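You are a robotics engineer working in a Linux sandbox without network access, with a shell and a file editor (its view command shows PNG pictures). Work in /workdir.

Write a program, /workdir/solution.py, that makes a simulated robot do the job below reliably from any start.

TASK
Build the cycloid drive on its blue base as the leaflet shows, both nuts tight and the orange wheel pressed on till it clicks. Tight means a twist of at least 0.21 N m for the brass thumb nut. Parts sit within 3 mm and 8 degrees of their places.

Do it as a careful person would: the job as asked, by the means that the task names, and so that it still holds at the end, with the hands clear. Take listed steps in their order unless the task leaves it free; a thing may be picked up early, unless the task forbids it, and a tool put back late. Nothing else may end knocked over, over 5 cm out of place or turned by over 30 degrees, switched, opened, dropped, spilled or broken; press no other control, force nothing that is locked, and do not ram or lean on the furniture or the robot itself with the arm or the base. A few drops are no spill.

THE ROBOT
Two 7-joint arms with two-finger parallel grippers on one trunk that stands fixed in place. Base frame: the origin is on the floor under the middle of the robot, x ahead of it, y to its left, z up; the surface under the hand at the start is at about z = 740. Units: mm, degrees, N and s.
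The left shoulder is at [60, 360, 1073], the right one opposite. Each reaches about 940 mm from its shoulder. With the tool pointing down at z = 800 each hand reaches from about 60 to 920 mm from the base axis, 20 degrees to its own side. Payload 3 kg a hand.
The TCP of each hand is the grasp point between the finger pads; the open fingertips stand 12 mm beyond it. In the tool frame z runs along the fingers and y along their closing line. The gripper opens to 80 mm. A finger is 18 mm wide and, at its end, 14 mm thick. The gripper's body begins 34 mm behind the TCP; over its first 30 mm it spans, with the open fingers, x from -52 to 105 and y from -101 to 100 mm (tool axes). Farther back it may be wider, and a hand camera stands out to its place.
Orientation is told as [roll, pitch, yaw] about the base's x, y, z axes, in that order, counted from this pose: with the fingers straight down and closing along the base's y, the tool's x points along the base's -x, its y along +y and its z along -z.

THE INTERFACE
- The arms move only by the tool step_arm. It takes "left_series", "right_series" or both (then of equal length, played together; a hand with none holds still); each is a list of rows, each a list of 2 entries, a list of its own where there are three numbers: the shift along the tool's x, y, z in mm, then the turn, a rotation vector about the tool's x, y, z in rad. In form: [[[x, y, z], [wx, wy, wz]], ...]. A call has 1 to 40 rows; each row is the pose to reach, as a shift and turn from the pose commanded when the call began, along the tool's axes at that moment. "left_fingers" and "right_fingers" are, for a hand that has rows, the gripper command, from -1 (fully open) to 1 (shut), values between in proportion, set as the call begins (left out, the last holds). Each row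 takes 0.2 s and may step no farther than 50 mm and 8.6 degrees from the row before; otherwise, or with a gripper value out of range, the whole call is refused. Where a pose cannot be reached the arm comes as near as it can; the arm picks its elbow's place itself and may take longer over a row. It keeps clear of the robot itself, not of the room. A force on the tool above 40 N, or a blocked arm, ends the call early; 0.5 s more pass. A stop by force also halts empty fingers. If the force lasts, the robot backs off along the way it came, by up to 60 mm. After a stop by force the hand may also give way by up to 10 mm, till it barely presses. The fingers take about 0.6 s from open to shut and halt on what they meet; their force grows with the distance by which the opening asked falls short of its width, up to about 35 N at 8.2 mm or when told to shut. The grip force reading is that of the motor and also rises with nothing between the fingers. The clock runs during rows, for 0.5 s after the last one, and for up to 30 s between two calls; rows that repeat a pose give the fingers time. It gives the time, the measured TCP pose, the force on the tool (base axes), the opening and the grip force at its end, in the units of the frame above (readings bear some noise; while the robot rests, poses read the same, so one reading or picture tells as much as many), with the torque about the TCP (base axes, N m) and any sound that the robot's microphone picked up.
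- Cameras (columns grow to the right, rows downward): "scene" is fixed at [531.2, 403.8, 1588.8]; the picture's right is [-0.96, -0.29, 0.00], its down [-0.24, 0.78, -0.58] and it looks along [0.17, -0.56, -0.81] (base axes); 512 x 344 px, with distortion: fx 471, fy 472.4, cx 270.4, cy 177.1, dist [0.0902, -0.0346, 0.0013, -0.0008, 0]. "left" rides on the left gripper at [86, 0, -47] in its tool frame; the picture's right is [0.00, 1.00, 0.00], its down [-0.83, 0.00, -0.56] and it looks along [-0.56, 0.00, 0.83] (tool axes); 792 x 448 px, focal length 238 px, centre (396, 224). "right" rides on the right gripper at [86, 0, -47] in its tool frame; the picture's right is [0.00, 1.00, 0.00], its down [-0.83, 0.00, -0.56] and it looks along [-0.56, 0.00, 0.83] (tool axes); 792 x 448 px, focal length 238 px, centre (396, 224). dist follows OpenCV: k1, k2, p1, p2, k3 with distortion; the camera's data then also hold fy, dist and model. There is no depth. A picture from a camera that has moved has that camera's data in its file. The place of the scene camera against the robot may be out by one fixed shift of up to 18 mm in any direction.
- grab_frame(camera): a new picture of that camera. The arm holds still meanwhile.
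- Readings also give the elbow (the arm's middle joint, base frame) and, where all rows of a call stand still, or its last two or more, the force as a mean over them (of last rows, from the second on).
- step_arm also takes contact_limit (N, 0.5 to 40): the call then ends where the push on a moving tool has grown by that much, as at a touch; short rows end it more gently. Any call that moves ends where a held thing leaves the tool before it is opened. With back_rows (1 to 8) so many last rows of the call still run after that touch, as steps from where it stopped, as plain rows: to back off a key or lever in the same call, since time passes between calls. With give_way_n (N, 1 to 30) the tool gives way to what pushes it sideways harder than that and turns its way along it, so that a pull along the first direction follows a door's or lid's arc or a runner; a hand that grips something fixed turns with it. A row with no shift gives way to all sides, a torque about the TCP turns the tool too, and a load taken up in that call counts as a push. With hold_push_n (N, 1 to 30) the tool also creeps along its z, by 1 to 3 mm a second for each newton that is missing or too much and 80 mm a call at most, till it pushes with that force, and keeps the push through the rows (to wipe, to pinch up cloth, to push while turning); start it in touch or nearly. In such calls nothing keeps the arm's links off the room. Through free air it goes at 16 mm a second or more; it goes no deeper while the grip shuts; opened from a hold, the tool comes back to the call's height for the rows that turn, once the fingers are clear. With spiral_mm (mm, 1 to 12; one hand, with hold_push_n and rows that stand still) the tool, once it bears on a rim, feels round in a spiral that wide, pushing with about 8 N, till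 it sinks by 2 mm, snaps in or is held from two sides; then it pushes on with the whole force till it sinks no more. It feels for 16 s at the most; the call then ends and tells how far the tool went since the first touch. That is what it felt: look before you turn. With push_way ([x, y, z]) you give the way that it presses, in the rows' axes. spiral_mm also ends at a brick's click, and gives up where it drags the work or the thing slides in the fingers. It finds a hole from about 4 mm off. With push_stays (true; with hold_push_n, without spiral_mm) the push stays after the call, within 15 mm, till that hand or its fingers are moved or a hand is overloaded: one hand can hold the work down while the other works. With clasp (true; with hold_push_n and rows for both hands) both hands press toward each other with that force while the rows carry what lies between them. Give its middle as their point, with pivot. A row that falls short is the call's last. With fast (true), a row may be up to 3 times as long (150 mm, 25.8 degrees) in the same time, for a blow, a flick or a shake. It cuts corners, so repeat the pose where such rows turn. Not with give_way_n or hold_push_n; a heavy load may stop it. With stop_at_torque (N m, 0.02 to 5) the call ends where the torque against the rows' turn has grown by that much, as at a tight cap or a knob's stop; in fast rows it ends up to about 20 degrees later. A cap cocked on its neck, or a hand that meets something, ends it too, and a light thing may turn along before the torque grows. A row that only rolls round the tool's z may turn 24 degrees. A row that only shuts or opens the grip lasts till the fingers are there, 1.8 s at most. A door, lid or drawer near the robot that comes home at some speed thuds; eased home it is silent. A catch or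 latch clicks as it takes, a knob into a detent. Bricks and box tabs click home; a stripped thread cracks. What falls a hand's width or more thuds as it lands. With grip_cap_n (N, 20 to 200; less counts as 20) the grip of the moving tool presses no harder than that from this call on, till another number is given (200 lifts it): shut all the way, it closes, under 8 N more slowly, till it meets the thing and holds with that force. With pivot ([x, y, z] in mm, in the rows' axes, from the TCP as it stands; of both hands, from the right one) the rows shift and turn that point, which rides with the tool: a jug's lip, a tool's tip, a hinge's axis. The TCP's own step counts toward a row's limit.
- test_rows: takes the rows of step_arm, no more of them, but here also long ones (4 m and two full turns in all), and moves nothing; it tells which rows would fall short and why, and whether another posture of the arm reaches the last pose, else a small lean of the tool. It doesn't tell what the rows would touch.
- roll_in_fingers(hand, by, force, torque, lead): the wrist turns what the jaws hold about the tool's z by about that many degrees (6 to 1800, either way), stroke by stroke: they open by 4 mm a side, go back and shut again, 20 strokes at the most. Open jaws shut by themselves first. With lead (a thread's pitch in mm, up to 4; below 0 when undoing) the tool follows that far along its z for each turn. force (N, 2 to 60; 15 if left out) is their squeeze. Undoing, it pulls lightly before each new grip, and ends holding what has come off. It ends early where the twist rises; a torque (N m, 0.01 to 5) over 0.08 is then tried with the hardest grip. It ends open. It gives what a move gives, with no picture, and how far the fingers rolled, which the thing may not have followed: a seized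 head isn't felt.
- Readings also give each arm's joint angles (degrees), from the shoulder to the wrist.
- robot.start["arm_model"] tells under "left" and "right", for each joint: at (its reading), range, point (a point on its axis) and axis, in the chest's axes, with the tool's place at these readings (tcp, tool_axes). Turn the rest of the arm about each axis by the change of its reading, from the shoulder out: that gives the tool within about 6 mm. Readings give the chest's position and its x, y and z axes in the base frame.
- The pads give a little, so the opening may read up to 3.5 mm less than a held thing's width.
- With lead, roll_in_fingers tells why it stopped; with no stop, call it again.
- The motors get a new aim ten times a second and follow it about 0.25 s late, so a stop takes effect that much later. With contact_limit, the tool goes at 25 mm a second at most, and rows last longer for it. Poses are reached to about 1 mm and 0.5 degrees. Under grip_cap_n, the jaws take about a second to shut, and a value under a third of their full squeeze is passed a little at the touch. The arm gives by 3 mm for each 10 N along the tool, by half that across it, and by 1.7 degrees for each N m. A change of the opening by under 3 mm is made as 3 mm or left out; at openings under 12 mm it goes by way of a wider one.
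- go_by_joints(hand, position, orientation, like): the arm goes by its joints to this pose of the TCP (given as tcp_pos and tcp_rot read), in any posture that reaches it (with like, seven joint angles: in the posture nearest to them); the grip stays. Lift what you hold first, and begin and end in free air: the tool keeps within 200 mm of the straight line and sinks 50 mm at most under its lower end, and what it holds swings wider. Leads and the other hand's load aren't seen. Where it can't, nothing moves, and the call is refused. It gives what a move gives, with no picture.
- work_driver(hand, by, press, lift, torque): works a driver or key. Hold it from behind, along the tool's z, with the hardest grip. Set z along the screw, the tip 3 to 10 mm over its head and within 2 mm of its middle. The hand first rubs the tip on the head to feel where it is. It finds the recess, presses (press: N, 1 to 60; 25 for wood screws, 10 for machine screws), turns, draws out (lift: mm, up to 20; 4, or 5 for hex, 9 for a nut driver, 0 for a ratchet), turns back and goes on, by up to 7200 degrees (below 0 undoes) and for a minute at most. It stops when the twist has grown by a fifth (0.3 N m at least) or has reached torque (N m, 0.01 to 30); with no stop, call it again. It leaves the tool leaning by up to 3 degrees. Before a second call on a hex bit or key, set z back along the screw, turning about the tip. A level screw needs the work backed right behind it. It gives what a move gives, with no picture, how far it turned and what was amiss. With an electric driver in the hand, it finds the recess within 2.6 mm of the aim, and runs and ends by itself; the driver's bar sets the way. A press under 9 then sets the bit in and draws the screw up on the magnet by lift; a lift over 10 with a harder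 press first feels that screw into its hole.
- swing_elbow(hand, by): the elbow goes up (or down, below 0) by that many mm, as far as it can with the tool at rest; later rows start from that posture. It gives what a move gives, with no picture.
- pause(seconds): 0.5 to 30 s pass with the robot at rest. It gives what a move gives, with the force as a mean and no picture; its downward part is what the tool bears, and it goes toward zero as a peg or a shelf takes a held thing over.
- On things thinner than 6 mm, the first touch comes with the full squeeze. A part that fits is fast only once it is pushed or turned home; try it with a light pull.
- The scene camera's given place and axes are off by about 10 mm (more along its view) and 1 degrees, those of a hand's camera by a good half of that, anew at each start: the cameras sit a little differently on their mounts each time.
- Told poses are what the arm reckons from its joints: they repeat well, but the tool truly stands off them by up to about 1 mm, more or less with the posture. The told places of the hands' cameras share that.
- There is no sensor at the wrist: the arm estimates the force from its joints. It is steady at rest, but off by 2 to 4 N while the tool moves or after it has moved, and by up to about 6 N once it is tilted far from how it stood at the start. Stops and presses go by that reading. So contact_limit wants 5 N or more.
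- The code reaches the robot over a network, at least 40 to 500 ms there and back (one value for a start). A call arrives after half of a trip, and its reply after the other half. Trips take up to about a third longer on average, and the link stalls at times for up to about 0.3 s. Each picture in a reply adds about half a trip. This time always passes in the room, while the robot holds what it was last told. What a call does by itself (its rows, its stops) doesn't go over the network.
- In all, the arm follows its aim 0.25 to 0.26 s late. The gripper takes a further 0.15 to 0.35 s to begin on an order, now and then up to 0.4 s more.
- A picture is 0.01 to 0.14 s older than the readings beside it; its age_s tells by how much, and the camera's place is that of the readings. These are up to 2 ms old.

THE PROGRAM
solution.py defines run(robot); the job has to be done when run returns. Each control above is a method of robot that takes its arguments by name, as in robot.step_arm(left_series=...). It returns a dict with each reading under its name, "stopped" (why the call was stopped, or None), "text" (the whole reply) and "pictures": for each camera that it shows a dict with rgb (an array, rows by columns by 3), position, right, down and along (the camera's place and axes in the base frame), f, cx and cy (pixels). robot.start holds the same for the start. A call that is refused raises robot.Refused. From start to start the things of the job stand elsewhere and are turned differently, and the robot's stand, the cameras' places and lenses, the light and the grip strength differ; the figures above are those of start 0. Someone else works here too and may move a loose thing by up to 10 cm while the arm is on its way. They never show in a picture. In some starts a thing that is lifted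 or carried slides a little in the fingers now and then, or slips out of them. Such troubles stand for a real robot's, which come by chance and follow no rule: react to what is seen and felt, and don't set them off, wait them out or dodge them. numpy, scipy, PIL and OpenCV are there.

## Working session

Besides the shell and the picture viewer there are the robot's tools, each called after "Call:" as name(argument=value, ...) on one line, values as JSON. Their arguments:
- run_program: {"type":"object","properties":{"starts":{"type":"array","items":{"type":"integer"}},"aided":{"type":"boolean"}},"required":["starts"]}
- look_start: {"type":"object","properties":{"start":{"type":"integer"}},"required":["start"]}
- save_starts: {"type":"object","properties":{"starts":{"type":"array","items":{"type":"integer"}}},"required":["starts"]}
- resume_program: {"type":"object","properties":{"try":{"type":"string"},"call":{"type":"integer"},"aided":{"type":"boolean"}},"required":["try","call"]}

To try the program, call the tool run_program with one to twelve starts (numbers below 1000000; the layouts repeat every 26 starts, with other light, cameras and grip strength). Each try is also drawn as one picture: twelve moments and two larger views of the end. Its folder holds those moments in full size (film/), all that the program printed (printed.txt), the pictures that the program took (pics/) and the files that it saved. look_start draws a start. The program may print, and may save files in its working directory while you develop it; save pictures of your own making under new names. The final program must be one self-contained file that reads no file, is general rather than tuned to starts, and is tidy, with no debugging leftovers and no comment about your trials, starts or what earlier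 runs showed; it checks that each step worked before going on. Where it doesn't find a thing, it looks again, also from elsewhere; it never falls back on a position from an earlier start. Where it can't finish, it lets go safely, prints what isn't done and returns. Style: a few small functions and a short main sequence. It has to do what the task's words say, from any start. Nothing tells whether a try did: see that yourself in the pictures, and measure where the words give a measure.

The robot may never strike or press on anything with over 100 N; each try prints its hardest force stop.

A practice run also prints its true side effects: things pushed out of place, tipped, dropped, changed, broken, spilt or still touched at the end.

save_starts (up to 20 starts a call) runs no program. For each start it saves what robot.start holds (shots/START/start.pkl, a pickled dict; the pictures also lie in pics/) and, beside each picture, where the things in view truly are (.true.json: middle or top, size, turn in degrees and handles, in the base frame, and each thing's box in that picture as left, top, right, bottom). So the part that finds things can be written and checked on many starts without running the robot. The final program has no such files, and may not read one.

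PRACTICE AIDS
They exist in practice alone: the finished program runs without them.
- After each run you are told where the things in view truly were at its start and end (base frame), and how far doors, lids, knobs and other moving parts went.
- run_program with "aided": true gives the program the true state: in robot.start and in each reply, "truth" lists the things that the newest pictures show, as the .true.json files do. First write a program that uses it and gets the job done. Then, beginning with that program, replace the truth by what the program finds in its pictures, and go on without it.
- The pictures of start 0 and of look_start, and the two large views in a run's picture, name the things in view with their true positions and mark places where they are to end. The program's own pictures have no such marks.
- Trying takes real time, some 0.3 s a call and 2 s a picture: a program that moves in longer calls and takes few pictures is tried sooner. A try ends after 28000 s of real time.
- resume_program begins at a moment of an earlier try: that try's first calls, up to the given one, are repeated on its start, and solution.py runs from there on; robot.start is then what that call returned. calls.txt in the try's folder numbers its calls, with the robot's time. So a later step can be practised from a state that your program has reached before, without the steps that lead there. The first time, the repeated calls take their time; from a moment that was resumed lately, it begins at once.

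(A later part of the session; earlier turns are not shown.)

```bash
cd /workdir && cat src/b_vision.py
```

```text
# ---------------------------------------------------------------- seeing

CAMERA_PLACE = np.array([86.0, 0.0, -47.0])
CAMERA_AXES = np.array([[0, 1, 0], [-0.8271, 0, -0.5621], [-0.5621, 0, 0.8271]]).T
TONES = {
    "light": lambda r, g, b: np.minimum(np.minimum(r, g), b),
    "dark": lambda r, g, b: -np.maximum(np.maximum(r, g), b),
    "red": lambda r, g, b: r - np.maximum(g, b),
    "green": lambda r, g, b: g - np.maximum(r, b),
    "blue": lambda r, g, b: np.minimum(g, b) - r,
    "yellow": lambda r, g, b: np.minimum(r, g) - b,
    "purple": lambda r, g, b: np.minimum(r, b) - g,
    "beige": lambda r, g, b: np.minimum(r - b, 0.45),
}


def sample(image, pixels):
    flat = np.asarray(pixels, np.float32).reshape(-1, 2)
    padded = np.resize(flat, (len(flat) // 1024 + 1, 1024, 2))
    values = cv2.remap(image, padded, None, cv2.INTER_LINEAR, borderMode=cv2.BORDER_REPLICATE)
    return values.reshape(-1, *image.shape[2:])[:len(flat)].reshape(pixels.shape[:-1] + image.shape[2:])


class Shot:
    """A picture of a hand's camera, with the pose of the tool that it was taken from.

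    mount is the camera's error: a shift and a turn in its own axes, and a zoom in per cent.
    """

    def __init__(self, picture, pos, rot, opening, mount):
        self.rgb = cv2.GaussianBlur(picture["rgb"].astype(np.float32), (0, 0), 0.6)
        self.focal, self.centre = picture["f"], np.array([picture["cx"], picture["cy"]])
        self.pos, self.rot, self.opening, self.mount = pos, rot, opening, mount
        self.tones = {}

    def tone(self, name):
        if name not in self.tones:
            self.tones[name] = TONES[name](*cv2.split(np.log(self.rgb + 10)))
        return self.tones[name]

    @property
    def eye(self):
        return self.pos + self.rot @ (CAMERA_PLACE + CAMERA_AXES @ self.mount[:3])

    def project(self, points):
        axes = self.rot @ CAMERA_AXES @ Rotation.from_rotvec(self.mount[3:6], degrees=True).as_matrix()
        seen = (points - self.eye) @ axes
        zoom = self.focal * (1 + self.mount[6] / 100)
        return self.centre + zoom * seen[..., :2] / np.maximum(seen[..., 2:], 1)

    def shows(self, pixels):
        return (abs(pixels - self.centre) < self.centre - 4).all(-1)


def silhouette(shot, kind, pos, rot):
    """The edge points of a thing as the camera sees them, their outward normals and their tangents."""
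    edges = kind.edges
    eye = (shot.eye - pos) @ rot
    facing = ((eye[:2] - edges[:, :2]) * edges[:, 4:]).sum(1) > 0
    points = np.c_[edges[:, :2], np.where(facing, edges[:, 2], edges[:, 3])]
    normals = np.c_[edges[:, 4:], np.zeros(len(edges))]
    return pos + points @ rot.T, normals @ rot.T, np.cross(UP, normals) @ rot.T


def pad_edges(shot):
    """The same for the dark finger pads."""
    lines = [((9.13, 2, 10.17), (9.13, 7, 10.17), (0, 0, 1)), ((9.13, 9.45, 8), (9.13, 9.45, -4), (0, 1, 0)),
             ((7.5, 8.13, -5.29), (-6, 8.13, -5.29), (0, 1, 0)), ((-7.8, 1.5, -5.29), (-7.8, 6.5, -5.29), (-1, 0, 0))]
    rows = [(np.add(point, [0, shot.opening / 2, 0]) * side, np.multiply(out, side), np.subtract(b, a) * side / 10)
            for a, b, out in lines for side in ([1, 1, 1], [1, -1, 1]) for point in np.linspace(a, b, 8)]
    points, normals, tangents = np.transpose(rows, (1, 0, 2)) @ shot.rot.T
    return shot.pos + points, normals, tangents


def across(shot, points, normals, tangents):
    """Pixels of edge points, and the unit steps that cross the edges outward in the picture."""
    pixels = shot.project(points)
    steps = (shot.project(points + 0.1 * tangents) - pixels)[:, ::-1] * [1, -1]
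    steps *= np.sign(((shot.project(points + 0.1 * normals) - pixels) * steps).sum(1))[:, None]
    return pixels, steps / (np.linalg.norm(steps, axis=1, keepdims=True) + 1e-12)


def find_edges(shot, tone, contrast, edges, reach):
    """Where the edges really lie, within reach pixels: pixels, directions across, and how clearly each shows."""
    pixels, steps = across(shot, *edges)
    offsets = np.arange(-reach - 2.5, reach + 2.6, 0.25)
    lines = pixels[:, None] + offsets[:, None] * steps[:, None]
    tones, colours, offsets = sample(shot.tone(tone), lines), sample(shot.rgb, lines), offsets[5:-5]
    clear = np.clip((tones[:, :-10] - tones[:, 10:]) / contrast, 0, 1) * shot.shows(pixels)[:, None]
    slope = np.linalg.norm(colours[:, 3:-7] - colours[:, 7:-3], axis=2)
    best = np.argmax(clear * np.sqrt(slope) * np.exp(-0.5 * (offsets / reach) ** 2), 1)[:, None]
    crest = np.clip(slope - 0.6 * np.take_along_axis(slope, best, 1), 0, None) * (abs(offsets - offsets[best]) < 1.3)
    shift = (crest * offsets).sum(1) / (crest.sum(1) + 1e-9)
    return pixels + shift[:, None] * steps, steps, np.take_along_axis(clear, best, 1)[:, 0]


def fit_edges(model, guess, spread, reaches=(3, 2, 1.5)):
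    """Varies the numbers in guess, by about spread, till the model's edges lie on those in the pictures.

    model(numbers) lists (shot, tone, contrast, edges). Gives the numbers and the share of edges that fit.
    """
    guess, spread = np.array(guess, float), np.array(spread, float)
    change = np.zeros(len(guess))
    for reach in reaches:
        found = [find_edges(*part, reach) for part in model(guess + change * spread)]
        pixels, steps, clear = (np.concatenate(column) for column in zip(*found))

        def misses(change):
            now = np.concatenate([shot.project(edges[0]) for shot, _, _, edges in model(guess + change * spread)])
            return ((now - pixels) * steps).sum(1)

        def costs(change):
            miss = misses(change) / (0.25 * reach)
            return np.r_[np.sign(miss) * clear * np.sqrt(np.log1p(miss ** 2)), change]

        change = least_squares(costs, change, max_nfev=8).x
    return guess + change * spread, np.mean(clear * (abs(misses(change)) < 1.2))


def refine(shot, thing, spread=(3, 3, 0.01, 5), reaches=(3, 2, 1.5)):
    """The thing, moved (x, y, z, yaw) to where the picture shows it."""
    kind = thing.kind

    def model(x):
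        return [(shot, kind.tone, kind.contrast, silhouette(shot, kind, x[:3], spin(x[3])))]

    spread = np.multiply(spread, [1, 1, 1, kind.period > 0])
    x, score = fit_edges(model, [*thing.pos, thing.yaw], spread, reaches)
    return Thing(kind, x[:3], x[3], score)


def search(shot, thing, span, turn):
    """The thing, moved to the best match within span mm and turn degrees, from coarse to fine."""
    kind, tone = thing.kind, shot.tone(thing.kind.tone)
    while span > 1.5:
        step = span / 5
        shifts = np.mgrid[-5:6, -5:6, 0:1].reshape(3, -1).T * step
        turn_step = np.degrees(step / kind.radius)
        tried = []
        for yaw in thing.yaw + (np.arange(-turn, turn + 1e-6, turn_step) if kind.period else np.zeros(1)):
            points, normals, _ = silhouette(shot, kind, thing.pos, spin(yaw))
            inner, outer = (shot.project(points + side * max(step, 1) * normals + shifts[:, None]) for side in (-1, 1))
            rise = (sample(tone, inner) - sample(tone, outer)) * shot.shows(inner) / kind.contrast
            scores = np.tanh(rise).mean(1)
            tried.append(Thing(kind, thing.pos + shifts[scores.argmax()], yaw, scores.max()))
        thing = max(tried, key=lambda t: t.score)
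        span, turn = 1.5 * step, 1.5 * turn_step
    return thing


def detect(shot, kind, centre, half, least=0.6):
    """All things of a kind that stand at the height of centre, within half (x, y) of it; the clearest first."""
    cell = max(1.5, kind.radius / 15)
    grid = centre + np.moveaxis(np.mgrid[-half[0]:half[0]:cell, -half[1]:half[1]:cell, 0:1][..., 0], 0, -1)
    pixels = shot.project(grid + kind.edges[:, 2:4].mean() * UP)
    tone = sample(shot.tone(kind.tone), pixels)
    tone = np.where(shot.shows(pixels), tone - np.median(tone), 0).astype(np.float32)
    if kind.edges[0, 2] == kind.edges[0, 3]:
        size = int(kind.radius / cell) + 2
        kernel = np.zeros((2 * size + 1, 2 * size + 1), np.float32)
        for side in (-1, 1):
            spots = np.round((kind.edges[:, :2] + side * kind.edges[:, 4:]) / cell).astype(int) + size
            np.add.at(kernel, tuple(spots.T), -side / len(spots))
        blobs, span = cv2.filter2D(tone, -1, kernel), 3
    else:
        blobs = cv2.GaussianBlur(tone, (0, 0), 0.6 * min(kind.radius, 130) / cell)
        span = np.clip(0.3 * kind.radius, 7, 60)
    peaks = (blobs == cv2.dilate(blobs, np.ones((9, 9)))) & (blobs > 0.2 * kind.contrast)
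    found = []
    for seed in grid[peaks][np.argsort(-blobs[peaks])][:30]:
        thing = search(shot, Thing(kind, seed), span, kind.period / 2)
        if thing.score > 0.6 * least:
            found.append(refine(shot, thing))
    found = sorted((t for t in found if t.score > least), key=lambda t: -t.score)
    return [t for i, t in enumerate(found) if all(gap(t.pos, u.pos) > kind.radius for u in found[:i])]


def cam_yaw(shot, cam):
    """The way from the cam's hole to its middle, or None if the hole doesn't show."""
    hole = search(shot, Thing(CAM_HOLE, cam.pos), 1.6, 180)
    hole = refine(shot, hole, (0.5, 0.5, 0.01, 20), (2, 1.5))
    way = cam.pos - hole.at(-THROW)
    return bearing(way) if hole.score > 0.7 and abs(np.linalg.norm(way) - THROW) < 1.2 else None


def pin_scores(shot, hub, yaws):
    """For each yaw of the hub, how plainly the sides of its bright pins show under the flange."""
    axes = hub.pos + HOLE_CIRCLE * heading(yaws[:, None] + 72.0 * np.arange(5))
    points = axes[:, :, None] + np.arange(2.0, 17)[:, None] * UP
    sight = shot.eye - points
    under = points + sight * ((hub.pos[2] + 19 - points[..., 2:]) / sight[..., 2:]) - hub.pos
    open_view = np.linalg.norm(under[..., :2], axis=-1, keepdims=True) > 35
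    side = np.cross(UP, sight)
    side /= np.linalg.norm(side, axis=-1, keepdims=True)
    steps = []
    for way in (-side, side):
        inner, outer = (np.log(sample(shot.rgb, shot.project(points + r * way)) + 10) for r in (2.4, 3.6))
        steps.append(np.linalg.norm(((inner - outer) * open_view).sum(2), axis=-1))
    scores = np.sqrt(steps[0] * steps[1]).sum(1) / (open_view.sum((1, 2, 3)) + 4)
    return scores / scores.mean()


def rough_mount(shot):
    """The camera's shift on its mount, from where it shows the finger pads."""
    points, normals, _ = pad_edges(shot)
    shifts = np.mgrid[-16:16:0.8, -16:16:0.8, -22:22:1.5].reshape(3, -1).T
    moved = points - (shifts @ (shot.rot @ CAMERA_AXES).T)[:, None]
    inner, outer = (sample(shot.tone("dark"), shot.project(moved + side * normals)) for side in (-1, 1))
    return shot.mount + np.r_[shifts[np.tanh((inner - outer) / 0.5).mean(1).argmax()], np.zeros(4)]


def fit_mount(shots, base, base_spread):
    """The camera's mount and the base, fitted together to the pads and the plate in several pictures."""

    def model(x):
        parts = []
        for k, shot in enumerate(shots):
            shot.mount = x[:7]
            place = x[7:10] + x[11 + 3 * k:14 + 3 * k]
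            parts += [(shot, "dark", 0.7, pad_edges(shot)),
                      (shot, BASE.tone, BASE.contrast, silhouette(shot, BASE, place, spin(x[10])))]
        return parts

    guess = np.r_[shots[0].mount, base.pos, base.yaw, np.zeros(3 * len(shots))]
    spread = np.r_[[5, 5, 5, 1, 1, 1, 0.3], base_spread, np.full(3 * len(shots), 0.1)]
    x, score = fit_edges(model, guess, spread, (8, 5, 3, 2, 1.5))
    return x[:7], Thing(BASE, x[7:10], x[10], score)
```

```bash
cd /workdir && cat src/c_arm.py
```

```text
# ---------------------------------------------------------------- the arms

DOWN = np.diag([-1.0, 1.0, -1.0])
TRAVEL = TABLE + 162     # at this height a held part clears all that stands on the tray
REACH = 714              # from the shoulder to the wrist
YAW_STEP = 6
YAWS = np.arange(-300.0, 300, YAW_STEP)


class Slipped(Exception):
    """The part is not in the fingers, or not as it should be."""


class Arm:
    """One arm. Its tool's attitude is a yaw and a pitch about the closing line (see spin)."""

    def __init__(self, robot, side):
        self.robot, self.side, self.sign = robot, side, 1 if side == "left" else -1
        self.shoulder = np.array([60.0, 360 * self.sign, 1073])
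        self.reply, self.mount, self.held, self.heard = robot.start, np.zeros(7), None, ""
        self.calibrated = self.parked = False
        self.aim, self.aim_rot, self.yaw, self.pitch = self.pos, self.rot, self.read_yaw(), -self.read("tcp_rot")[1]

    def read(self, name):
        return self.reply[f"{self.side}_{name}"]

    @property
    def pos(self):
        return np.array(self.read("tcp_pos"), float)

    @property
    def rot(self):
        return Rotation.from_euler("xyz", self.read("tcp_rot"), degrees=True).as_matrix() @ DOWN

    def read_yaw(self):
        middle = np.mean(self.yaw_range(self.pos))
        return middle + wrap(self.read("tcp_rot")[2] - middle)

    def yaw_range(self, pos):
        return bearing(pos - self.shoulder) - 50 * self.sign + np.array([-153, 153])

    def stretch(self, pos, yaw=0.0, pitch=0.0):
        """How far the wrist is from the shoulder with the tool at this pose, for one or more yaws."""
        axis = np.sin(np.radians(pitch)) * heading(yaw) - np.cos(np.radians(pitch)) * UP
        wrist = pos - 207 * axis - self.shoulder
        return np.hypot((wrist * axis).sum(-1), np.linalg.norm(np.cross(wrist, axis), axis=-1) - 88)

    def send(self, rows, opening=None, **limits):
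        if opening is not None:
            limits[f"{self.side}_fingers"] = float(np.clip(1 - opening / 40, -1, 1))
        self.reply = self.robot.step_arm(**{f"{self.side}_series": rows}, **limits)
        self.heard += "".join(line for line in self.reply["text"].splitlines() if line.startswith("heard"))
        self.parked = False
        note_call(self, len(rows), limits)  #DBG

    def move(self, pos=None, yaw=None, pitch=None, step=45, turn=20, rest=0, opening=None, **limits):
        """Goes straight to a pose, drawn in where that is out of reach. Tells whether it got there unstopped."""
        start = np.r_[self.aim, self.yaw, self.pitch]
        goal = np.r_[self.aim if pos is None else pos, self.yaw if yaw is None else yaw,
                     self.pitch if pitch is None else pitch]
        angle = np.hypot(*(goal - start)[3:])
        count = int(min(np.ceil(max(np.linalg.norm((goal - start)[:3]) / step, angle / turn, 1)), 40 - rest))
        rows, rotvec = [], np.zeros(3)
        for pose in np.linspace(start, goal, count + 1)[1:]:
            pos, rot = pose[:3], spin(*pose[3:]) @ DOWN
            pos = pos - max(self.stretch(pos, *pose[3:]) - REACH - 2, 0) * heading(bearing(pos - self.shoulder))
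            before, rotvec = rotvec, Rotation.from_matrix(self.aim_rot.T @ rot).as_rotvec()
            if before @ rotvec < -0.2:
                rotvec = rotvec * (1 - 2 * np.pi / np.linalg.norm(rotvec))
            rows.append([((pos - self.aim) @ self.aim_rot).tolist(), rotvec.tolist()])
        if angle / count > 7 or step > 45:
            limits["fast"] = True
        self.send(rows + rows[-1:] * rest, opening, **limits)
        arrived = not self.reply["stopped"] and "out of reach" not in self.reply["text"]
        self.aim, self.aim_rot, self.yaw, self.pitch = pos, rot, goal[3], goal[4]
        if not arrived or "hold_push_n" in limits:
            self.aim = self.pos
        if not arrived and angle > 0:
            self.aim_rot, self.yaw, self.pitch = self.rot, self.read_yaw(), -self.read("tcp_rot")[1]
        if arrived and rest and not limits.keys() - {"fast", f"{self.side}_fingers"}:
            self.learn_aim()
        if self.held and self.read("opening") < self.held.kind.width - 5:
            raise Slipped(f"the {self.held.kind.name} left the fingers")
        return arrived

    def learn_aim(self):
        """At rest in free air the readings tell where the arm's own aim lies, save for some sticking."""
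        miss = self.pos - self.aim
        self.aim = self.aim + miss * (0.8 if np.linalg.norm(miss) > 1.2 else 0.4)
        self.aim_rot = Rotation.from_matrix([self.aim_rot, self.rot]).mean([0.6, 0.4]).as_matrix()

    def rise(self, height=TRAVEL, step=40, rest=0):
        if self.aim[2] < height - 3:
            self.move(np.r_[self.aim[:2], height], step=step, rest=rest)

    def travel(self, pos, yaw, pitch=0.0, height=TRAVEL, rest=0, opening=None):
        """Goes up, then across to above pos."""
        self.rise()
        goal = np.r_[pos[:2], height]
        for _ in range(2):
            if self.move(goal, yaw, pitch, 35 if self.held else 60, rest=rest, opening=opening):
                return
        raise Trouble(f"the {self.side} arm is held up on its way")

    def park(self):
        if not self.parked:
            self.travel(self.shoulder + [440, 70 * self.sign, 0], 0, height=TRAVEL + 90)
            self.parked = True

    def fingers(self, opening):
        self.send([[[0, 0, 0], [0, 0, 0]]], opening)

    def press(self, force, rows=3, **limits):
        """Bears straight down with this force, and gives the height that the tool came to."""
        way = (-UP @ self.aim_rot).tolist()
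        self.send([[[0, 0, 0], [0, 0, 0]]] * rows, hold_push_n=force, push_way=way, **limits)
        self.aim = self.pos
        return self.pos[2]

    def look(self):
        picture = self.robot.grab_frame(camera=self.side)["pictures"][self.side]
        note_shot(self)  #DBG
        return Shot(picture, self.pos, self.rot, self.read("opening"), self.mount)

    def take(self, thing):
        """Shuts the fingers on a thing and keeps its place in them, in axes that turn with the tool's yaw."""
        self.fingers(0)
        if abs(self.read("opening") + 1 - thing.kind.width) > 1.5:
            raise Slipped(f"the fingers did not shut on the {thing.kind.name}")
        yaw = self.read_yaw()
        self.held = Thing(thing.kind, (thing.pos - self.pos) @ spin(yaw) * [1, 0, 1], thing.yaw - yaw)

    def carried(self):
        """The held thing, where the arm reckons it to be."""
        yaw = self.read_yaw()
        return Thing(self.held.kind, self.pos + spin(yaw) @ self.held.pos, self.held.yaw + yaw)

    def release(self, width):
        self.held = None
        self.fingers(width + 8)


# ---------------------------------------------------------------- choosing a grasp

def hand_points(opening):
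    """Points on the outside of the hand (tool axes), each with the extra nearness that it is allowed from above."""

    def slab(xs, ys, z, allowed=0):
        return [(x, y, z, allowed) for x in xs for y in ys]

    points = []
    for z, outside in ((12, 14.5), (-5, 14.5), (-15, 21), (-25, 27)):
        ys = opening / 2 + np.linspace(0, outside, 4)
        points += slab((-9, 0, 9), np.r_[ys, -ys], z, 4)
    along = np.linspace(-102, 102, 27)
    points += slab((-17, -6, 6, 17), along, -34) + slab((-28, 28), along, -52) + slab((-32, 32), along, -100)
    points += slab((-53, -41, -29), along[11:16], -41) + slab((-53,), along[11:16], -85)
    points += slab((40, 50, 60), (-8, 0, 8), -60) + slab((72, 82, 92, 102), along[10:17], -46)
    return np.array(points + slab((112,), along[10:17], -60))


def clearance(points, allowed, columns, tray):
    """For each set of hand points, the least room to the columns, the tray's rim and what stands around it."""
    x, y, z = np.moveaxis((points - tray.pos) @ spin(tray.yaw), -1, 0)
    rim = np.maximum(np.minimum(TRAY_HALF[0] - abs(x), TRAY_HALF[1] - abs(y)) - 6, z + allowed - 4)
    bins = np.maximum(TRAY_HALF[1] + 16 - abs(y), z - 46)
    leaflet = np.maximum(TRAY_HALF[0] + 22 + 0.45 * z - x, y - 260)
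    room = np.min([rim, bins, leaflet, z + allowed], axis=0)
    for column_x, column_y, top, radius in columns:
        beside = np.hypot(points[..., 0] - column_x, points[..., 1] - column_y) - radius - 1.5
        room = np.minimum(room, np.maximum(beside, points[..., 2] + allowed - top))
    return room.min(-1)


def grip_height(kind, pitch):
    return kind.grip + 9 * abs(np.sin(np.radians(pitch))) - 12 * (1 - np.cos(np.radians(pitch)))


def pose_costs(arm, thing, yaws, pitch, columns, tray):
    """For each yaw, what speaks against holding the thing where it is; infinite where that can't be done."""
    pos = thing.pos + grip_height(thing.kind, pitch) * UP
    low, high = arm.yaw_range(pos)
    stretch = arm.stretch(pos, yaws, pitch)
    reached = (low <= yaws) & (yaws <= high) & (stretch <= REACH)
    room = np.zeros(len(yaws))
    if reached.any():
        hand = hand_points(thing.kind.width + 10)
        points = pos + np.array([hand[:, :3] @ (spin(yaw, pitch) @ DOWN).T for yaw in yaws[reached]])
        near = [c for c in columns + thing.columns()[1:] if gap(c, pos) < 150 + c[3]]
        room[reached] = clearance(points, hand[:, 3], near, tray)
    return np.where(room > 2, 1.5 * np.maximum(6 - room, 0) ** 2 + 0.5 * np.maximum(stretch - 700, 0), np.inf)


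@dataclass
class Move:
    cost: float
    arm: Arm
    thing: Thing
    goal: Thing
    pitch: float
    pick_yaw: float
    place_yaw: float


def plan_move(arm, thing, goal, pitches, columns, tray, key=0, liked_yaw=0):
    """The best way for an arm to carry a thing to its goal, or None."""
    places = YAWS + (wrap(goal.yaw - thing.yaw, YAW_STEP) if key else 0)
    turns = places - YAWS[:, None]
    misfit = abs(wrap(thing.yaw + turns - goal.yaw, key)) > 1 if key else np.zeros(turns.shape, bool)
    best = None
    for pitch in pitches:
        if best and best.cost < abs(pitch):
            break
        costs = pose_costs(arm, goal, places, pitch, columns, tray) + 0.04 * abs(places - liked_yaw) + abs(pitch)
        if np.isfinite(costs.min()):
            costs = costs + pose_costs(arm, thing, YAWS, pitch, columns, tray)[:, None]
            costs += 0.02 * (abs(turns) + abs(YAWS - arm.yaw)[:, None])
            costs[misfit] = np.inf
            i, j = np.unravel_index(costs.argmin(), costs.shape)
            if costs[i, j] < (best.cost if best else np.inf):
                best = Move(costs[i, j], arm, thing, goal, pitch, YAWS[i], places[j])
    return best
```

```bash
cd /workdir && cat src/d_job.py; cat build.sh; cat dev/dbg.py
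```

```text
# ---------------------------------------------------------------- the bench

SURVEY = [(-55, -160, 0), (-55, 160, 0), (-110, 0, 0), (60, -150, 70), (30, 150, -60), (60, -150, 170), (30, 150, 170)]


class Bench:
    """The two arms, and what they know of the tray and of the things on it."""

    def __init__(self, robot):
        self.left, self.right = Arm(robot, "left"), Arm(robot, "right")
        self.base = self.tray = self.rests = None
        self.loose = []       # things on the tray
        self.built = []       # things on the base, in the base's own axes

    def arm(self, arm):
        """Makes way for this arm."""
        (self.left if arm is self.right else self.right).park()
        return arm

    def find_kit(self):
        """Finds the base and its tray from high up."""
        arm = self.arm(self.right)
        for y in (-180, 20, -380):
            arm.travel(np.array([640.0, y]), 0, height=TRAVEL + 100, rest=2, opening=80)
            shot = arm.look()
            shot.mount = arm.mount = rough_mount(shot)
            for base in detect(shot, BASE, np.array([760, y, TABLE + 6 + STAND]), (200, 260), 0.45)[:1]:
                tray = search(shot, Thing(TRAY, base.pos - STAND * UP, wrap(base.yaw, 180)), 150, 20)
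                self.base, self.tray = replace(base, yaw=wrap(base.yaw, 180)), refine(shot, tray)
                note('kit', self.base, self.tray)  #DBG
                if self.tray.score > 0.55:
                    return
        raise Trouble("the base and its tray are not to be seen")

    def calibrate(self, arm, views):
        """Finds how the arm's camera sits on the hand, from pictures of the base."""
        shots = []
        for pos, yaw in views:
            arm.travel(pos, yaw, rest=3, opening=80)
            shots.append(arm.look())
        first = not self.right.calibrated
        shots[0].mount = rough_mount(shots[0])
        if first:
            self.base = refine(shots[0], search(shots[0], self.base, 12, 3))
        arm.mount, base = fit_mount(shots, self.base, (4, 4, 4, 2) if first else (0.3, 0.3, 0.2, 0.1))
        note('mount', arm.side, arm.mount, base)  #DBG
        if base.score < 0.4:
            raise Trouble(f"the {arm.side} camera does not show the fingers and the base plainly")
        if first:
            self.base, self.tray.pos[2] = base, base.pos[2] - STAND
        arm.calibrated = True

    def prepare(self):
        self.find_kit()
        self.calibrate(self.right, [(self.base.pos - 15 * heading(yaw), yaw) for yaw in (0, -70, 70, 160)])
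        self.survey(PARTS)
        self.rests = next((replace(t, pos=t.pos - 8 * UP) for t in self.loose if t.kind is BRIDGE), None)

    def in_place(self, thing):
        """A thing given in the base's axes, in those of the robot."""
        return Thing(thing.kind, self.base.at(*thing.pos), self.base.yaw + thing.yaw)

    def columns(self, but=None):
        """All that a hand must keep clear of, as rows of (x, y, top, radius)."""
        plate = [(0, side * y, 0, radius) for side in (-1, 1) for y, radius in ((0, 57), (28, 40), (50, 25), (70, 12))]
        pins = [(*PIN_CIRCLE * heading(60.0 * k)[:2], 16, 4) for k in range(6)]
        posts = [(0, -POST_SPAN, 43, 3), (0, POST_SPAN, 43, 3), (0, 0, 23, 4)]
        things = [t for t in self.loose if t is not but] + [self.in_place(t) for t in self.built]
        things += [self.rests] if self.rests else []
        return [[*self.base.at(*c[:3]), c[3]] for c in plate + pins + posts] + [c for t in things for c in t.columns()]

    def missing(self, kind):
        return kind.count - sum(t.kind is kind for t in self.built)

    def spot(self, shot):
        """Adds the things that a picture shows on the tray to those known. Tells whether any of them was new."""
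        around = [self.base.at(x, y, z) for x, y in BASE.edges[::4, :2] for z in (-STAND, 0, 30 * bool(self.built))]
        screen = cv2.convexHull(shot.project(np.array(around)).astype(np.float32))
        seen, new = [], False
        for kind in filter(self.missing, PARTS):
            for thing in detect(shot, kind, self.tray.pos + kind.rest * UP, TRAY_HALF, kind.sure):
                pixel = shot.project(thing.at(z=kind.columns[0][2] / 2))
                hidden = cv2.pointPolygonTest(screen, tuple(pixel.tolist()), False) > 0
                known = [t for t in self.loose if t.kind is kind and gap(t.pos, thing.pos) < 8]
                if hidden or any(gap(c, thing.pos) < c[3] + 5 for t in seen for c in t.columns()):
                    continue
                seen.append(thing)
                if not known:
                    note('new', thing)  #DBG
                    self.loose.append(thing)
                    new = True
        return new

    def survey(self, kinds):
        """Looks the tray over anew, from as many sides as it takes to find all things of these kinds."""
        arm = self.arm(self.right)
        self.loose = []
        for k, (x, y, yaw) in enumerate(SURVEY):
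            arm.travel(self.tray.at(x, y), yaw, rest=2, opening=80)
            self.spot(arm.look())
            if k and all(sum(t.kind is kind for t in self.loose) >= self.missing(kind) for kind in kinds):
                return

    def see_base(self, shot):
        """Follows the base, which stands loose on the tray. Tells whether the picture showed it."""
        base = refine(shot, self.base, (3, 3, 0.15, 2), (5, 3, 2, 1.5))
        if base.score < 0.4:
            moved = detect(shot, BASE, self.base.pos, (170, 170), 0.4)
            base = max([base] + moved, key=lambda t: t.score)
        note('base', base, base.pos - self.base.pos)  #DBG
        if base.score > 0.25:
            self.base = replace(base, pos=np.r_[base.pos[:2], 0.7 * self.base.pos[2] + 0.3 * base.pos[2]],
                                yaw=self.base.yaw + wrap(base.yaw - self.base.yaw, 180))
        return base.score > 0.25

    def free_spots(self, thing, yaw):
        """Clear places on the tray within the right arm's easy reach, the nearest to the thing first."""
        columns, room = np.array(self.columns(thing)), thing.kind.radius + 22
        spots = [self.tray.at(x, y) for x in np.arange(room - TRAY_HALF[0], TRAY_HALF[0] - room, 16)
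                 for y in np.arange(room - TRAY_HALF[1], TRAY_HALF[1] - room, 16)]
        spots = [p for p in spots if self.right.stretch(p) < REACH - 20 and gap(p, self.base.pos) > 85 + room
                 and (np.linalg.norm(columns[:, :2] - p[:2], axis=1) - columns[:, 3]).min() > room]
        return [Thing(thing.kind, p, yaw) for p in sorted(spots, key=lambda p: gap(p, thing.pos))]

    def plan_seating(self, thing, seat, columns):
        liked_yaw = 100 if thing.kind is NUT else 0
        pitches = (0, 8, -8, 16, -16) if thing.kind in (ROLLER, SPACER) else (0, 8, -8)
        return plan_move(self.right, thing, seat, pitches, columns, self.tray, thing.kind.key, liked_yaw)

    def plan_relay(self, thing, seat, columns):
        """A move that sets a thing down again, where the right hand can take it to its seat."""

        def strain(arm, thing, pitch):
            return pose_costs(arm, thing, YAWS, pitch, columns, self.tray).min()

        ways = [(strain(arm, thing, pitch) + abs(pitch) + 6 * (arm is self.left), arm, pitch)
                for arm in (self.right, self.left) for pitch in range(-44, 45, 4)]
        spots = self.free_spots(thing, seat.yaw)
        for _, arm, pitch in sorted((way for way in ways if np.isfinite(way[0])), key=lambda way: way[0])[:6]:
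            for spot in spots:
                if strain(arm, spot, pitch) < 4 and strain(self.right, spot, 0) < 1:
                    move = plan_move(arm, thing, spot, [pitch], columns, self.tray, 360 * (thing.kind is CAM))
                    if move and self.plan_seating(spot, seat, columns):
                        return move
        return None

    def plan(self, kind, seat):
        """The next move that brings a thing of this kind to the seat, or nearer to it."""
        things = sorted((t for t in self.loose if t.kind is kind), key=lambda t: self.right.stretch(t.pos))
        for planner in (self.plan_seating, self.plan_relay):
            for thing in things:
                move = planner(thing, seat, self.columns(thing))
                if move:
                    return move
        return None


# ---------------------------------------------------------------- handling

def look_closely(bench, move):
    """Hovers over the thing and finds it anew. Tells whether the move is still good."""
    arm, thing, kind = bench.arm(move.arm), move.thing, move.thing.kind
    if not arm.calibrated:
        bench.calibrate(arm, [(bench.base.at(-90, 170), -30), (bench.base.at(-60, 150), -70)])
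    arm.travel(thing.pos, move.pick_yaw, move.pitch, opening=kind.width + 10)
    arm.move(thing.at(z=kind.grip + 62), rest=2)
    shot = arm.look()
    seen = refine(shot, search(shot, thing, 6, 4))
    if kind is CAM:
        seen.yaw = cam_yaw(shot, seen)
    note('close', seen, seen.pos - thing.pos)  #DBG
    if seen.score < kind.sure - 0.05 or seen.yaw is None:
        bench.loose.remove(thing)
        bench.spot(shot)
        return False
    turned = kind is CAM and abs(wrap(seen.yaw - thing.yaw)) > 6
    thing.pos, thing.yaw = seen.pos, seen.yaw
    return not bench.spot(shot) and not turned


def pick(bench, move):
    """Takes the thing that the hand hovers over, and lifts it."""
    arm, thing = move.arm, move.thing
    grasp = thing.at(z=grip_height(thing.kind, move.pitch))
    arm.move(grasp + (thing.kind.columns[0][2] - thing.kind.grip + 18) * UP, step=25, rest=2)
    bench.loose.remove(thing)
    if not arm.move(grasp, step=5, rest=1, contact_limit=9) and arm.pos[2] > grasp[2] + 4:
        raise Slipped(f"something is in the way at the {thing.kind.name}")
    arm.take(thing)
    if thing.kind is HUB:
        arm.rise(arm.aim[2] + 40, 20, rest=1)
        find_hub_pins(arm, arm.look())
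    arm.rise(step=30)


def find_hub_pins(arm, shot):
    yaws = np.arange(0, 72, 0.5)
    hub = arm.carried()
    scores = pin_scores(shot, hub, yaws)
    arm.held.yaw += yaws[scores.argmax()] - hub.yaw
    note('pins', yaws[scores.argmax()], scores.max())  #DBG


def check_hold(arm, shot):
    """Corrects the held thing's place in the fingers, should it have slid."""
    thing = arm.carried()
    seen = max((refine(shot, replace(thing, pos=thing.pos + slide * UP), (0.2, 0.2, 3, 3))
                for slide in (0, -3, -6, -9, 3)), key=lambda t: t.score)
    note('hold', seen, (seen.pos - thing.pos) @ spin(arm.yaw), seen.yaw - thing.yaw)  #DBG
    if seen.score > 0.4 and abs(seen.pos[2] - thing.pos[2]) > 1.5:
        arm.held.pos[2] += seen.pos[2] - thing.pos[2]
    if seen.score > 0.4 and thing.kind.period:
        arm.held.yaw += seen.yaw - thing.yaw


def tool_pose(arm, goal, near_yaw):
    """The TCP's place and the yaw that put the held thing at its goal."""
    key = goal.kind.key
    yaw = near_yaw + (wrap(goal.yaw - arm.held.yaw - near_yaw, key) if key else 0)
    return goal.pos - spin(yaw) @ arm.held.pos, yaw


def set_down(bench, arm, spot, yaw):
    """Stands the held thing on the tray."""
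    pos = spot.pos - spin(yaw) @ arm.held.pos
    arm.travel(pos, yaw, arm.pitch)
    arm.move(pos + 14 * UP, step=35)
    arm.move(pos - 1.5 * UP, step=4, contact_limit=6)
    bench.loose.append(replace(arm.carried(), pos=spot.pos))
    arm.release(spot.kind.width)
    arm.rise()


def fetch(bench, seat):
    """Brings a thing for the seat into the right hand, by way of a nearer place if need be. Gives that last move."""
    surveys = 0
    for _ in range(10):
        goal = bench.in_place(seat)
        move = bench.plan(seat.kind, goal)
        note('plan', move and (move.arm.side, move.thing, move.goal.pos, move.pitch, move.pick_yaw, move.place_yaw, move.cost))  #DBG
        if not move and surveys == 2:
            break
        if not move:
            bench.survey([seat.kind])
            surveys += 1
        elif look_closely(bench, move):
            pick(bench, move)
            if move.goal is goal:
                return move
            set_down(bench, move.arm, move.goal, move.place_yaw)
    raise Trouble(f"no {seat.kind.name} is to be found where a hand can take it")


def insert(bench, move, seat, entry):
    """Lowers the held thing onto its seat, feeling for the way in if it stands on a rim. Tells whether it got there.

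    entry is the height over the plate at which its foot may first touch.
    """
    arm, kind = move.arm, seat.kind
    arm.travel(bench.in_place(seat).pos, move.place_yaw, move.pitch, rest=2)
    shot = arm.look()
    check_hold(arm, shot)
    if not bench.see_base(shot):
        return False
    nudge = {CAM: 12, DISC: 3, HUB: 2.5, BRIDGE: 0.8}.get(kind, 0)
    for k in (0, 1, -1, 2, -2, 3, -3) if nudge else (0, 0):
        goal = replace(seat, yaw=seat.yaw + k * nudge)
        if kind is CAM:
            goal.pos = THROW * heading(goal.yaw)
        pos, yaw = tool_pose(arm, bench.in_place(goal), move.place_yaw)
        arm.move(pos + (entry + 6 - seat.pos[2]) * UP, yaw, step=25, turn=6, rest=2)
        arm.move(pos - UP, step=4, contact_limit=8)
        left = arm.pos[2] - pos[2]
        if left > 1.5:
            left = arm.press(7) - pos[2]
        if left > 2 and k == 0:
            left = arm.press(9, spiral_mm=3) - pos[2]
        note('insert', k, left, arm.pos - pos)  #DBG
        if left <= 2:
            return True
        arm.rise(pos[2] + entry + 6 - seat.pos[2], 10)
    return False


def seated(bench, seat):
    """The thing on its seat, in the base's axes, if it shows there from above or else from another side."""
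    arm = bench.right
    arm.rise(rest=2)
    for yaw in (None, 0, 70, -70):
        if yaw is not None:
            arm.travel(bench.in_place(seat).pos - 25 * heading(yaw), yaw, rest=2)
        shot = arm.look()
        bench.see_base(shot)
        goal = bench.in_place(seat)
        seen = refine(shot, goal, (1.5, 1.5, 0.2, 4) if seat.kind in (CAM, CAM_BEARING, DISC) else (0.3, 0.3, 2, 2))
        note('seated', seen, seen.pos - goal.pos, seen.yaw - goal.yaw)  #DBG
        if seen.score > 0.45 and np.linalg.norm(seen.pos - goal.pos) < 2:
            return Thing(seat.kind, (seen.pos - bench.base.pos) @ spin(bench.base.yaw), seen.yaw - bench.base.yaw)
    return None


def put_back(bench, move):
    """Frees the hand of a thing that would not go in."""
    arm = move.arm
    arm.rise(step=15)
    set_down(bench, arm, move.thing, move.pick_yaw)


def mount(bench, kind, place, entry, yaw=0.0, stop=None, fasten=None):
    """Puts one part on its place on the base, and sees that it sits there.

    stop is the height to which the fingers bring it, if that isn't its last; fasten then does the rest.
    """
    seat = Thing(kind, np.array(place, float), yaw)
    brought = seat if stop is None else replace(seat, pos=np.r_[seat.pos[:2], stop])
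    for _ in range(5):
        note('MOUNT', kind.name, seat.pos)  #DBG
        try:
            move = fetch(bench, brought)
            if not insert(bench, move, brought, entry):
                put_back(bench, move)
                continue
            if fasten:
                fasten(bench, seat)
            bench.right.release(kind.width)
        except Slipped as why:
            print(f"Trying again: {why}.")
            for arm in (bench.left, bench.right):
                if not arm.parked:
                    arm.release(kind.width)
                    arm.rise()
            bench.survey([kind])
            continue
        thing = seated(bench, seat)
        if thing:
            bench.built.append(thing)
            return thing
        bench.survey([kind])
    raise Trouble(f"the {kind.name} does not go onto its place")


def turning_range(bench, arm):
    """The yaws between which the hand can turn where it is."""
    low, high = arm.yaw_range(arm.aim)
    ends = []
    for way in (-2, 2):
        yaw = arm.yaw
        while low < yaw + way < high and arm.stretch(arm.aim, yaw + way, arm.pitch) < REACH:
            yaw += way
        ends.append(yaw)
    return ends


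def wring(arm, centre):
    """Twists the gripped nut on in small steps, lets go, and gives the twist that it bore."""
    twists = []
    for _ in range(7):
        arm.move(centre, arm.yaw - 4)
        twists.append(arm.read("wrist_torque")[2])
        if len(twists) == 3 and max(twists) < 0.15:
            break
    arm.release(NUT.width)
    note('wring', twists, arm.read("wrist_torque")[2])  #DBG
    return np.mean(sorted(twists)[-2:]) - np.clip(arm.read("wrist_torque")[2], -0.05, 0.1)


def screw_down(bench, seat):
    """Runs the nut down its post stroke by stroke, till it bears well over the twist that counts as tight."""
    arm = bench.right
    low, high = turning_range(bench, arm)
    lowest = bench.in_place(seat).pos[2] + grip_height(NUT, arm.pitch) + 0.3
    centre, turned, check = arm.aim - UP, 0.0, False
    arm.held = None
    while turned < 4000:
        if check:
            twist = wring(arm, centre)
            turned += 100
            if twist > 0.32:
                return print(f"The nut bears a twist of {twist:.2f} N m.")
            check = False
        else:
            start = arm.yaw
            stopped = not arm.move(centre - (start - low) / 360 * UP, low, turn=24, stop_at_torque=0.3)
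            turned += max(start - arm.yaw, 30)
            centre[2] = max(centre[2] - (start - arm.yaw) / 360, lowest)
            check = stopped or arm.read("wrist_torque")[2] > 0.2 or turned > 2500
            arm.release(NUT.width)
        arm.move(centre, high, turn=24)
        arm.fingers(0)
        if arm.read("opening") < NUT.width - 5:
            raise Slipped("the nut is not on its post")
    arm.release(NUT.width)
    raise Trouble("a nut does not come tight")


def press_home(bench, seat):
    """Pushes the wheel on till it clicks, at need with the shut fingers on its top."""
    arm = bench.right
    arm.heard = ""
    arm.press(26, rows=6)
    if not arm.heard:
        arm.release(WHEEL.width)
        top = bench.in_place(seat).at(z=14 + 12)
        arm.rise(top[2] + 8)
        arm.fingers(0)
        arm.move(top, step=3, contact_limit=8)
        arm.press(30, rows=8)
        arm.rise(top[2] + 8)
    if not arm.heard:
        raise Trouble("the wheel does not click")


# ---------------------------------------------------------------- the job

def build(bench):
    bench.prepare()
    cam = mount(bench, CAM, (THROW, 0, 0), entry=23)
    crank = bearing(mount(bench, CAM_BEARING, THROW * heading(bearing(cam.pos)), entry=23).pos)
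    for angle in (0, 60, -60, 120, -120, 180):
        mount(bench, ROLLER, PIN_CIRCLE * heading(angle), entry=16)
    disc = mount(bench, DISC, THROW * heading(crank), entry=23, yaw=36 - crank / 5)
    mount(bench, HUB, (0, 0, 2), entry=19, yaw=disc.yaw)
    for y in (POST_SPAN, -POST_SPAN):
        mount(bench, SPACER, (0, y, 0), entry=43)
    mount(bench, BRIDGE, (0, 0, 25.5), entry=52, yaw=90)
    mount(bench, TOP_BEARING, (0, 0, 28.5), entry=52, stop=32.5)
    for y in (-POST_SPAN, POST_SPAN):
        mount(bench, NUT, (0, y, 33.5), entry=43, stop=39.5, fasten=screw_down)
    mount(bench, WHEEL, (0, 0, 41), entry=52, stop=42, fasten=press_home)


def run(robot):
    bench = Bench(robot)
    try:
        build(bench)
        print("The drive is built.")
    except (Trouble, Slipped, robot.Refused) as why:
        undone = ", ".join(kind.name for kind in PARTS if bench.missing(kind))
        print(f"Stopped: {why}. Not done: {undone}.")
    for arm in (bench.left, bench.right):
        arm.park()
#!/bin/bash
# build.sh [final]
cd /workdir
if [ "$1" = final ]; then cat src/*.py | grep -v '#DBG' > solution.py; else cat src/*.py dev/dbg.py $1 > solution.py; fi
python -c "import ast;ast.parse(open('solution.py').read())"; wc -l solution.py


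# ---- debugging
import pickle as _pk, sys as _sys
np.set_printoptions(precision=2, suppress=True, linewidth=250)
_LOG = open('log.txt', 'w'); _SHOTS = []; _N = [0, None]
def _f(a):
    if isinstance(a, Thing): return f'<{a.kind.name} {np.round(a.pos,2)} {a.yaw if a.yaw is None else round(float(a.yaw),1)} s{a.score:.2f}>'
    if isinstance(a, tuple): return ' '.join(map(_f, a))
    if isinstance(a, (float, np.floating)): return f'{a:.2f}'
    return str(a)
def note(*a): print('#', *map(_f, a), file=_LOG, flush=True)
def note_call(arm, n, limits):
    o = arm.reply; _N[0] += 1
    extra = [l[:150] for l in o['text'].split('\n') if not l.startswith(('left_', 'right_', 'chest', 'time_s', 'left joints', 'right joints'))]
    lim = {k.replace('right_', '').replace('left_', '')[:7]: round(v, 2) for k, v in limits.items() if k != 'push_way'}
    print(_N[0], o['time_s'], arm.side[0], _sys._getframe(3).f_code.co_name, n, lim or '', arm.read('tcp_pos'), arm.read('tcp_rot'), 'F', arm.read('ft_force'), 'Tz', arm.read('wrist_torque')[2], 'o', arm.read('opening'), arm.read('finger_force'), extra or '', file=_LOG, flush=True)
def note_shot(arm):
    _N[0] += 1
    h = arm.held and arm.carried()
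    _SHOTS.append(dict(call=_N[0], side=arm.side, pos=arm.pos, rot=arm.rot, opening=arm.read('opening'), mount=arm.mount, tag=_sys._getframe(2).f_code.co_name, held=h and (h.kind.name, h.pos, h.yaw), truth=_N[1]))
    _pk.dump(_SHOTS, open('shots.pkl', 'wb'))
    tr = [(np.array(x['centre']) - h.pos - [0, 0, h.kind.columns[0][2] / 2], x['size'], x['yaw']) for x in _N[1] or [] if h and gap(x['centre'], h.pos) < 25 and abs(x['centre'][2] - h.pos[2]) < 40]
    print(_N[0], 'shot', len(_SHOTS) - 1, _SHOTS[-1]['tag'], ('TRUE', h.kind.name, tr, round(h.yaw, 1)) if h else '', file=_LOG, flush=True)
_run = run
def run(robot):
    class Spy:
        def __getattr__(self, k): return getattr(robot, k)
        def grab_frame(self, **kw):
            o = robot.grab_frame(**kw); _N[1] = o.get('truth'); return o
    _run(Spy())
```

```bash
cd /workdir && cat dev/lv.py dev/sum.py dev/ins.py; ls dev runs | head -120; nproc
```

```text
import pickle,glob,time
exec(''.join(open(f).read() for f in sorted(glob.glob('/workdir/src/[a-c]_*.py'))))
from PIL import Image
np.set_printoptions(precision=2,suppress=True,linewidth=200)
STARTS=[0,1,3,4,5,6,8,10,12,17,23,24]
def old(path,mount=np.zeros(7)):
    d=pickle.load(open(path+'.pkl','rb')); s=Shot(d['pic'],d['tcp'],d['R'],d.get('open',80.),mount); s.truth=d.get('truth'); s.raw=d['pic']['rgb']; return s
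def draw(shot,pts,box=None,sc=2,col=(255,0,0)):
    im=cv2.resize(shot.raw,None,fx=sc,fy=sc,interpolation=cv2.INTER_CUBIC)
    for p in shot.project(pts): cv2.circle(im,tuple(np.round((p+.5)*sc-.5).astype(int).tolist()),1,col,-1) if sc>2 else cv2.circle(im,tuple(np.round((p+.5)*sc-.5).astype(int).tolist()),0,col,-1)
    if box is not None:
        x,y,w,h=box; x=int(np.clip(x,0,792-w)); y=int(np.clip(y,0,448-h)); im=im[int(y*sc):int(y*sc)+int(h*sc),int(x*sc):int(x*sc)+int(w*sc)]
    return im
def montage(ims,cols,out='/workdir/pics/a.png'):
    ims=list(ims)
    while len(ims)%cols: ims.append(np.zeros_like(ims[0]))
    Image.fromarray(np.vstack([np.hstack(ims[i:i+cols]) for i in range(0,len(ims),cols)])).save(out)
NAMES={'ring roller':ROLLER,'bridge spacer':SPACER,'eccentric cam':CAM,'cam bearing':CAM_BEARING,'lobed disc':DISC,'output hub':HUB,'bearing bridge':BRIDGE,'top bearing':TOP_BEARING,'brass thumb nut':NUT,'output wheel':WHEEL}
def truth(layout):
    import json
    T=[]
    for f in glob.glob(f'/workdir/shots/{layout}/pics/*.true.json')+glob.glob(f'/workdir/shots/{layout}/*.true.json'):
        j=json.load(open(f)); T+=j if isinstance(j,list) else j['things']
    for f in glob.glob(f'/workdir/runs/007_start{layout}/*v*.pkl'): T+=pickle.load(open(f,'rb'))['truth']
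    out={}
    for t in T:
        if t['name'] in NAMES: out[(t['name'],*t['centre'][:2])]=Thing(NAMES[t['name']],np.array([*t['centre'][:2],746.+NAMES[t['name']].rest]),t['yaw']-90.*(t['name']!='bearing bridge'))
    return list(out.values())
def overlay(v,t,size=100,sc=3.2,rot=None):
    k=t.kind; e=silhouette(v,k,t.pos,spin(t.yaw) if rot is None else rot); px,st,cl=find_edges(v,k.tone,k.contrast,e,1.5); p0=v.project(e[0])
    c=p0.mean(0); x=int(np.clip(c[0]-size/2,0,792-size)); y=int(np.clip(c[1]-size/2,0,448-size)); sc=320/size
    im=cv2.resize(v.raw[y:y+size,x:x+size],(320,320),interpolation=cv2.INTER_CUBIC)
    for p,c_ in zip(p0,cl): cv2.circle(im,tuple(np.round((p-[x,y]+.5)*sc-.5).astype(int).tolist()),1,(0,255,255) if c_>.8 else (255,0,255) if c_>.4 else (255,0,0),-1)
    cv2.putText(im,f'{t.score:.2f}',(4,14),0,.5,(255,255,255)); return im
def load(run):
    import json
    run=run if run.startswith('runs') else 'runs/'+run
    S=pickle.load(open(run+'/shots.pkl','rb')); F=[f for f in sorted(glob.glob(run+'/pics/*.png'),key=lambda f:int(f.split('/')[-1].split('_')[0])) if '/000_' not in f]; F=F[len(F)-len(S):]
    class Lazy:
        def __len__(self): return len(S)
        def __getitem__(self,i):
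            d=S[i]; j=json.load(open(F[i][:-3]+'json')); j['rgb']=np.array(Image.open(F[i]).convert('RGB'))
            s=Shot(j,d['pos'],d['rot'],d['opening'],d['mount']); s.raw=j['rgb']; s.d=d; s.truth=d['truth']; return s
    L=Lazy(); L.S=S; return L
KIND={k.name:k for k in PARTS}
import re
def notes(run,tag):
    """(shot index, Thing, line) for notes of this tag"""
    out=[]; i=None
    for l in open(f'runs/{run}/log.txt'):
        w=l.split()
        if len(w)>2 and w[1]=='shot': i=int(w[2])
        elif l.startswith('# '+tag):
            m=re.search(r'<([^\[]*) \[([^\]]*)\] (\S+) s(\S+)>',l)
            out.append((i,Thing({**KIND,'base':BASE,'tray':TRAY}[m[1]],np.array(m[2].split(),float),0. if m[3]=='None' else float(m[3]),float(m[4])),l))
    return out
import sys,re,glob
for f in sorted(sum((glob.glob(f'runs/{a}*/log.txt') for a in sys.argv[1:]),[])):
    out=[]; 
    for l in open(f):
        w=l.split()
        if l.startswith('# MOUNT'): out.append('|'+w[2][:3]+(w[3][0] if w[2] in('cam',) and w[3][0]!='[' else ''))
        elif l.startswith('# insert'):
            out.append(f'i{w[2] if w[2]!="0" else ""}:{float(w[3]):.1f}') if float(w[3])>1 or w[2]!='0' else None
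        elif 'spiral' in l[:90]: out.append('SPIRAL')
        elif l.startswith('# base'):
            d=[float(x) for x in re.findall(r'-?\d+\.\d*',l[l.rindex('['):])]; s=float(re.search(r' s(\d\.\d+)',l)[1])
            if abs(d[0])>1 or abs(d[1])>1 or s<0.35: out.append(f'B({d[0]:.1f},{d[1]:.1f},s{s})')
        elif l.startswith('# seated'):
            d=[float(x) for x in re.findall(r'-?\d+\.\d*',l[l.rindex('['):])]; s=float(re.search(r' s(\d\.\d+)',l)[1])
            if max(map(abs,d))>1.3 or s<0.6: out.append(f'S({d[0]:.1f},{d[1]:.1f},{d[2]:.1f},y{d[3]:.1f},s{s})')
        elif l.startswith('# hold'):
            d=[float(x) for x in re.findall(r'-?\d+\.\d*',l[l.rindex('['):])]; s=float(re.search(r' s(\d\.\d+)',l)[1])
            if max(map(abs,d))>1.5 or s<0.4: out.append(f'H({d[2]:.1f},y{d[3]:.1f},s{s})')
        elif l.startswith('# close'):
            d=[float(x) for x in re.findall(r'-?\d+\.\d*',l[l.rindex('['):])]; s=float(re.search(r' s(\d\.\d+)',l)[1])
            if max(map(abs,d))>3 or s<0.85: out.append(f'C({d[0]:.1f},{d[1]:.1f},s{s})')
        elif l.startswith('# pins'): out.append(f'pins{w[3]}')
        elif l.startswith('# plan None'): out.append('NONE')
        elif 'left the tool' in l: out.append(f'SLIP@{w[0]}')
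        elif ' survey ' in l and 'shot' in l: out.append('.')
        elif 'heard' in l: out.append('<'+re.search(r"heard: ([^']*)",l)[1][:12]+'>')
        elif 'out of reach' in l: out.append(f'REACH@{w[0]}')
        elif 'stopped in' in l and 'as much as was asked' not in l and 'torque' not in l: out.append(f'STOP@{w[0]}')
    print(f.split('/')[1],' '.join(out).replace('. .','..').replace('. .','..').replace(' |rol |rol',' |rol2'))
import sys,re,glob
import numpy as np
np.set_printoptions(precision=1,suppress=True,linewidth=200)
for f in sorted(sum((glob.glob(f'runs/{a}*/log.txt') for a in sys.argv[1:]),[])):
    rows=[]; print(f)
    for l in open(f):
        w=l.split()
        if l.startswith('# MOUNT'): name=w[2]
        elif len(w)>4 and w[3]=='insert' and w[0]!='#' and w[1]!='shot':
            m=re.findall(r'\[([^\]]*)\]',l); rows.append((np.array(eval(m[0])),np.array(eval(m[1])),np.array(eval(m[2])),'spiral' in l[:90],l))
        elif l.startswith('# insert'):
            d=np.array([float(x) for x in re.findall(r'-?\d+\.\d*',l[l.rindex('['):])]); goal=rows[-1][0]-d
            if any(r[3] for r in rows): print(name[:6],'y%d p%d'%(rows[0][1][2],rows[0][1][1]),*[f'{r[0]-goal}' for r in rows],rows[-2][2],re.findall(r"\[['\"](.*)",rows[-1][4])[0][:0] if 0 else '')
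            rows=[]
dev:
ba0.pkl
cal12.pkl
dbg.py
e1.py
geo.py
ins.py
lib0.py
lib1.py
lv.py
show.py
sp.py
sum.py
t1.py
t10.py
t11.py
t12.py
t13.py
t14.py
t15.py
t16.py
t17.py
t18.py
t19.py
t2.py
t20.py
t21.py
t22.py
t23.py
t24.py
t25.py
t26.py
t27.py
t28.py
t3.py
t4.py
t5.py
t6.py
t7.py
t8.py
t9.py
t9b.py
tri.py
vis.py

runs:
003_start0
004_start0
005_start0
006_start0
007_start0
007_start1
007_start10
007_start12
007_start17
007_start23
007_start24
007_start3
007_start4
007_start5
007_start6
007_start8
008_start0
009_start0
010_start0
011_start0
012_start0
013_start0
014_start0
015_start0
015_start3
015_start8
016_start0
016_start1
016_start12
016_start3
016_start4
016_start8
2
```

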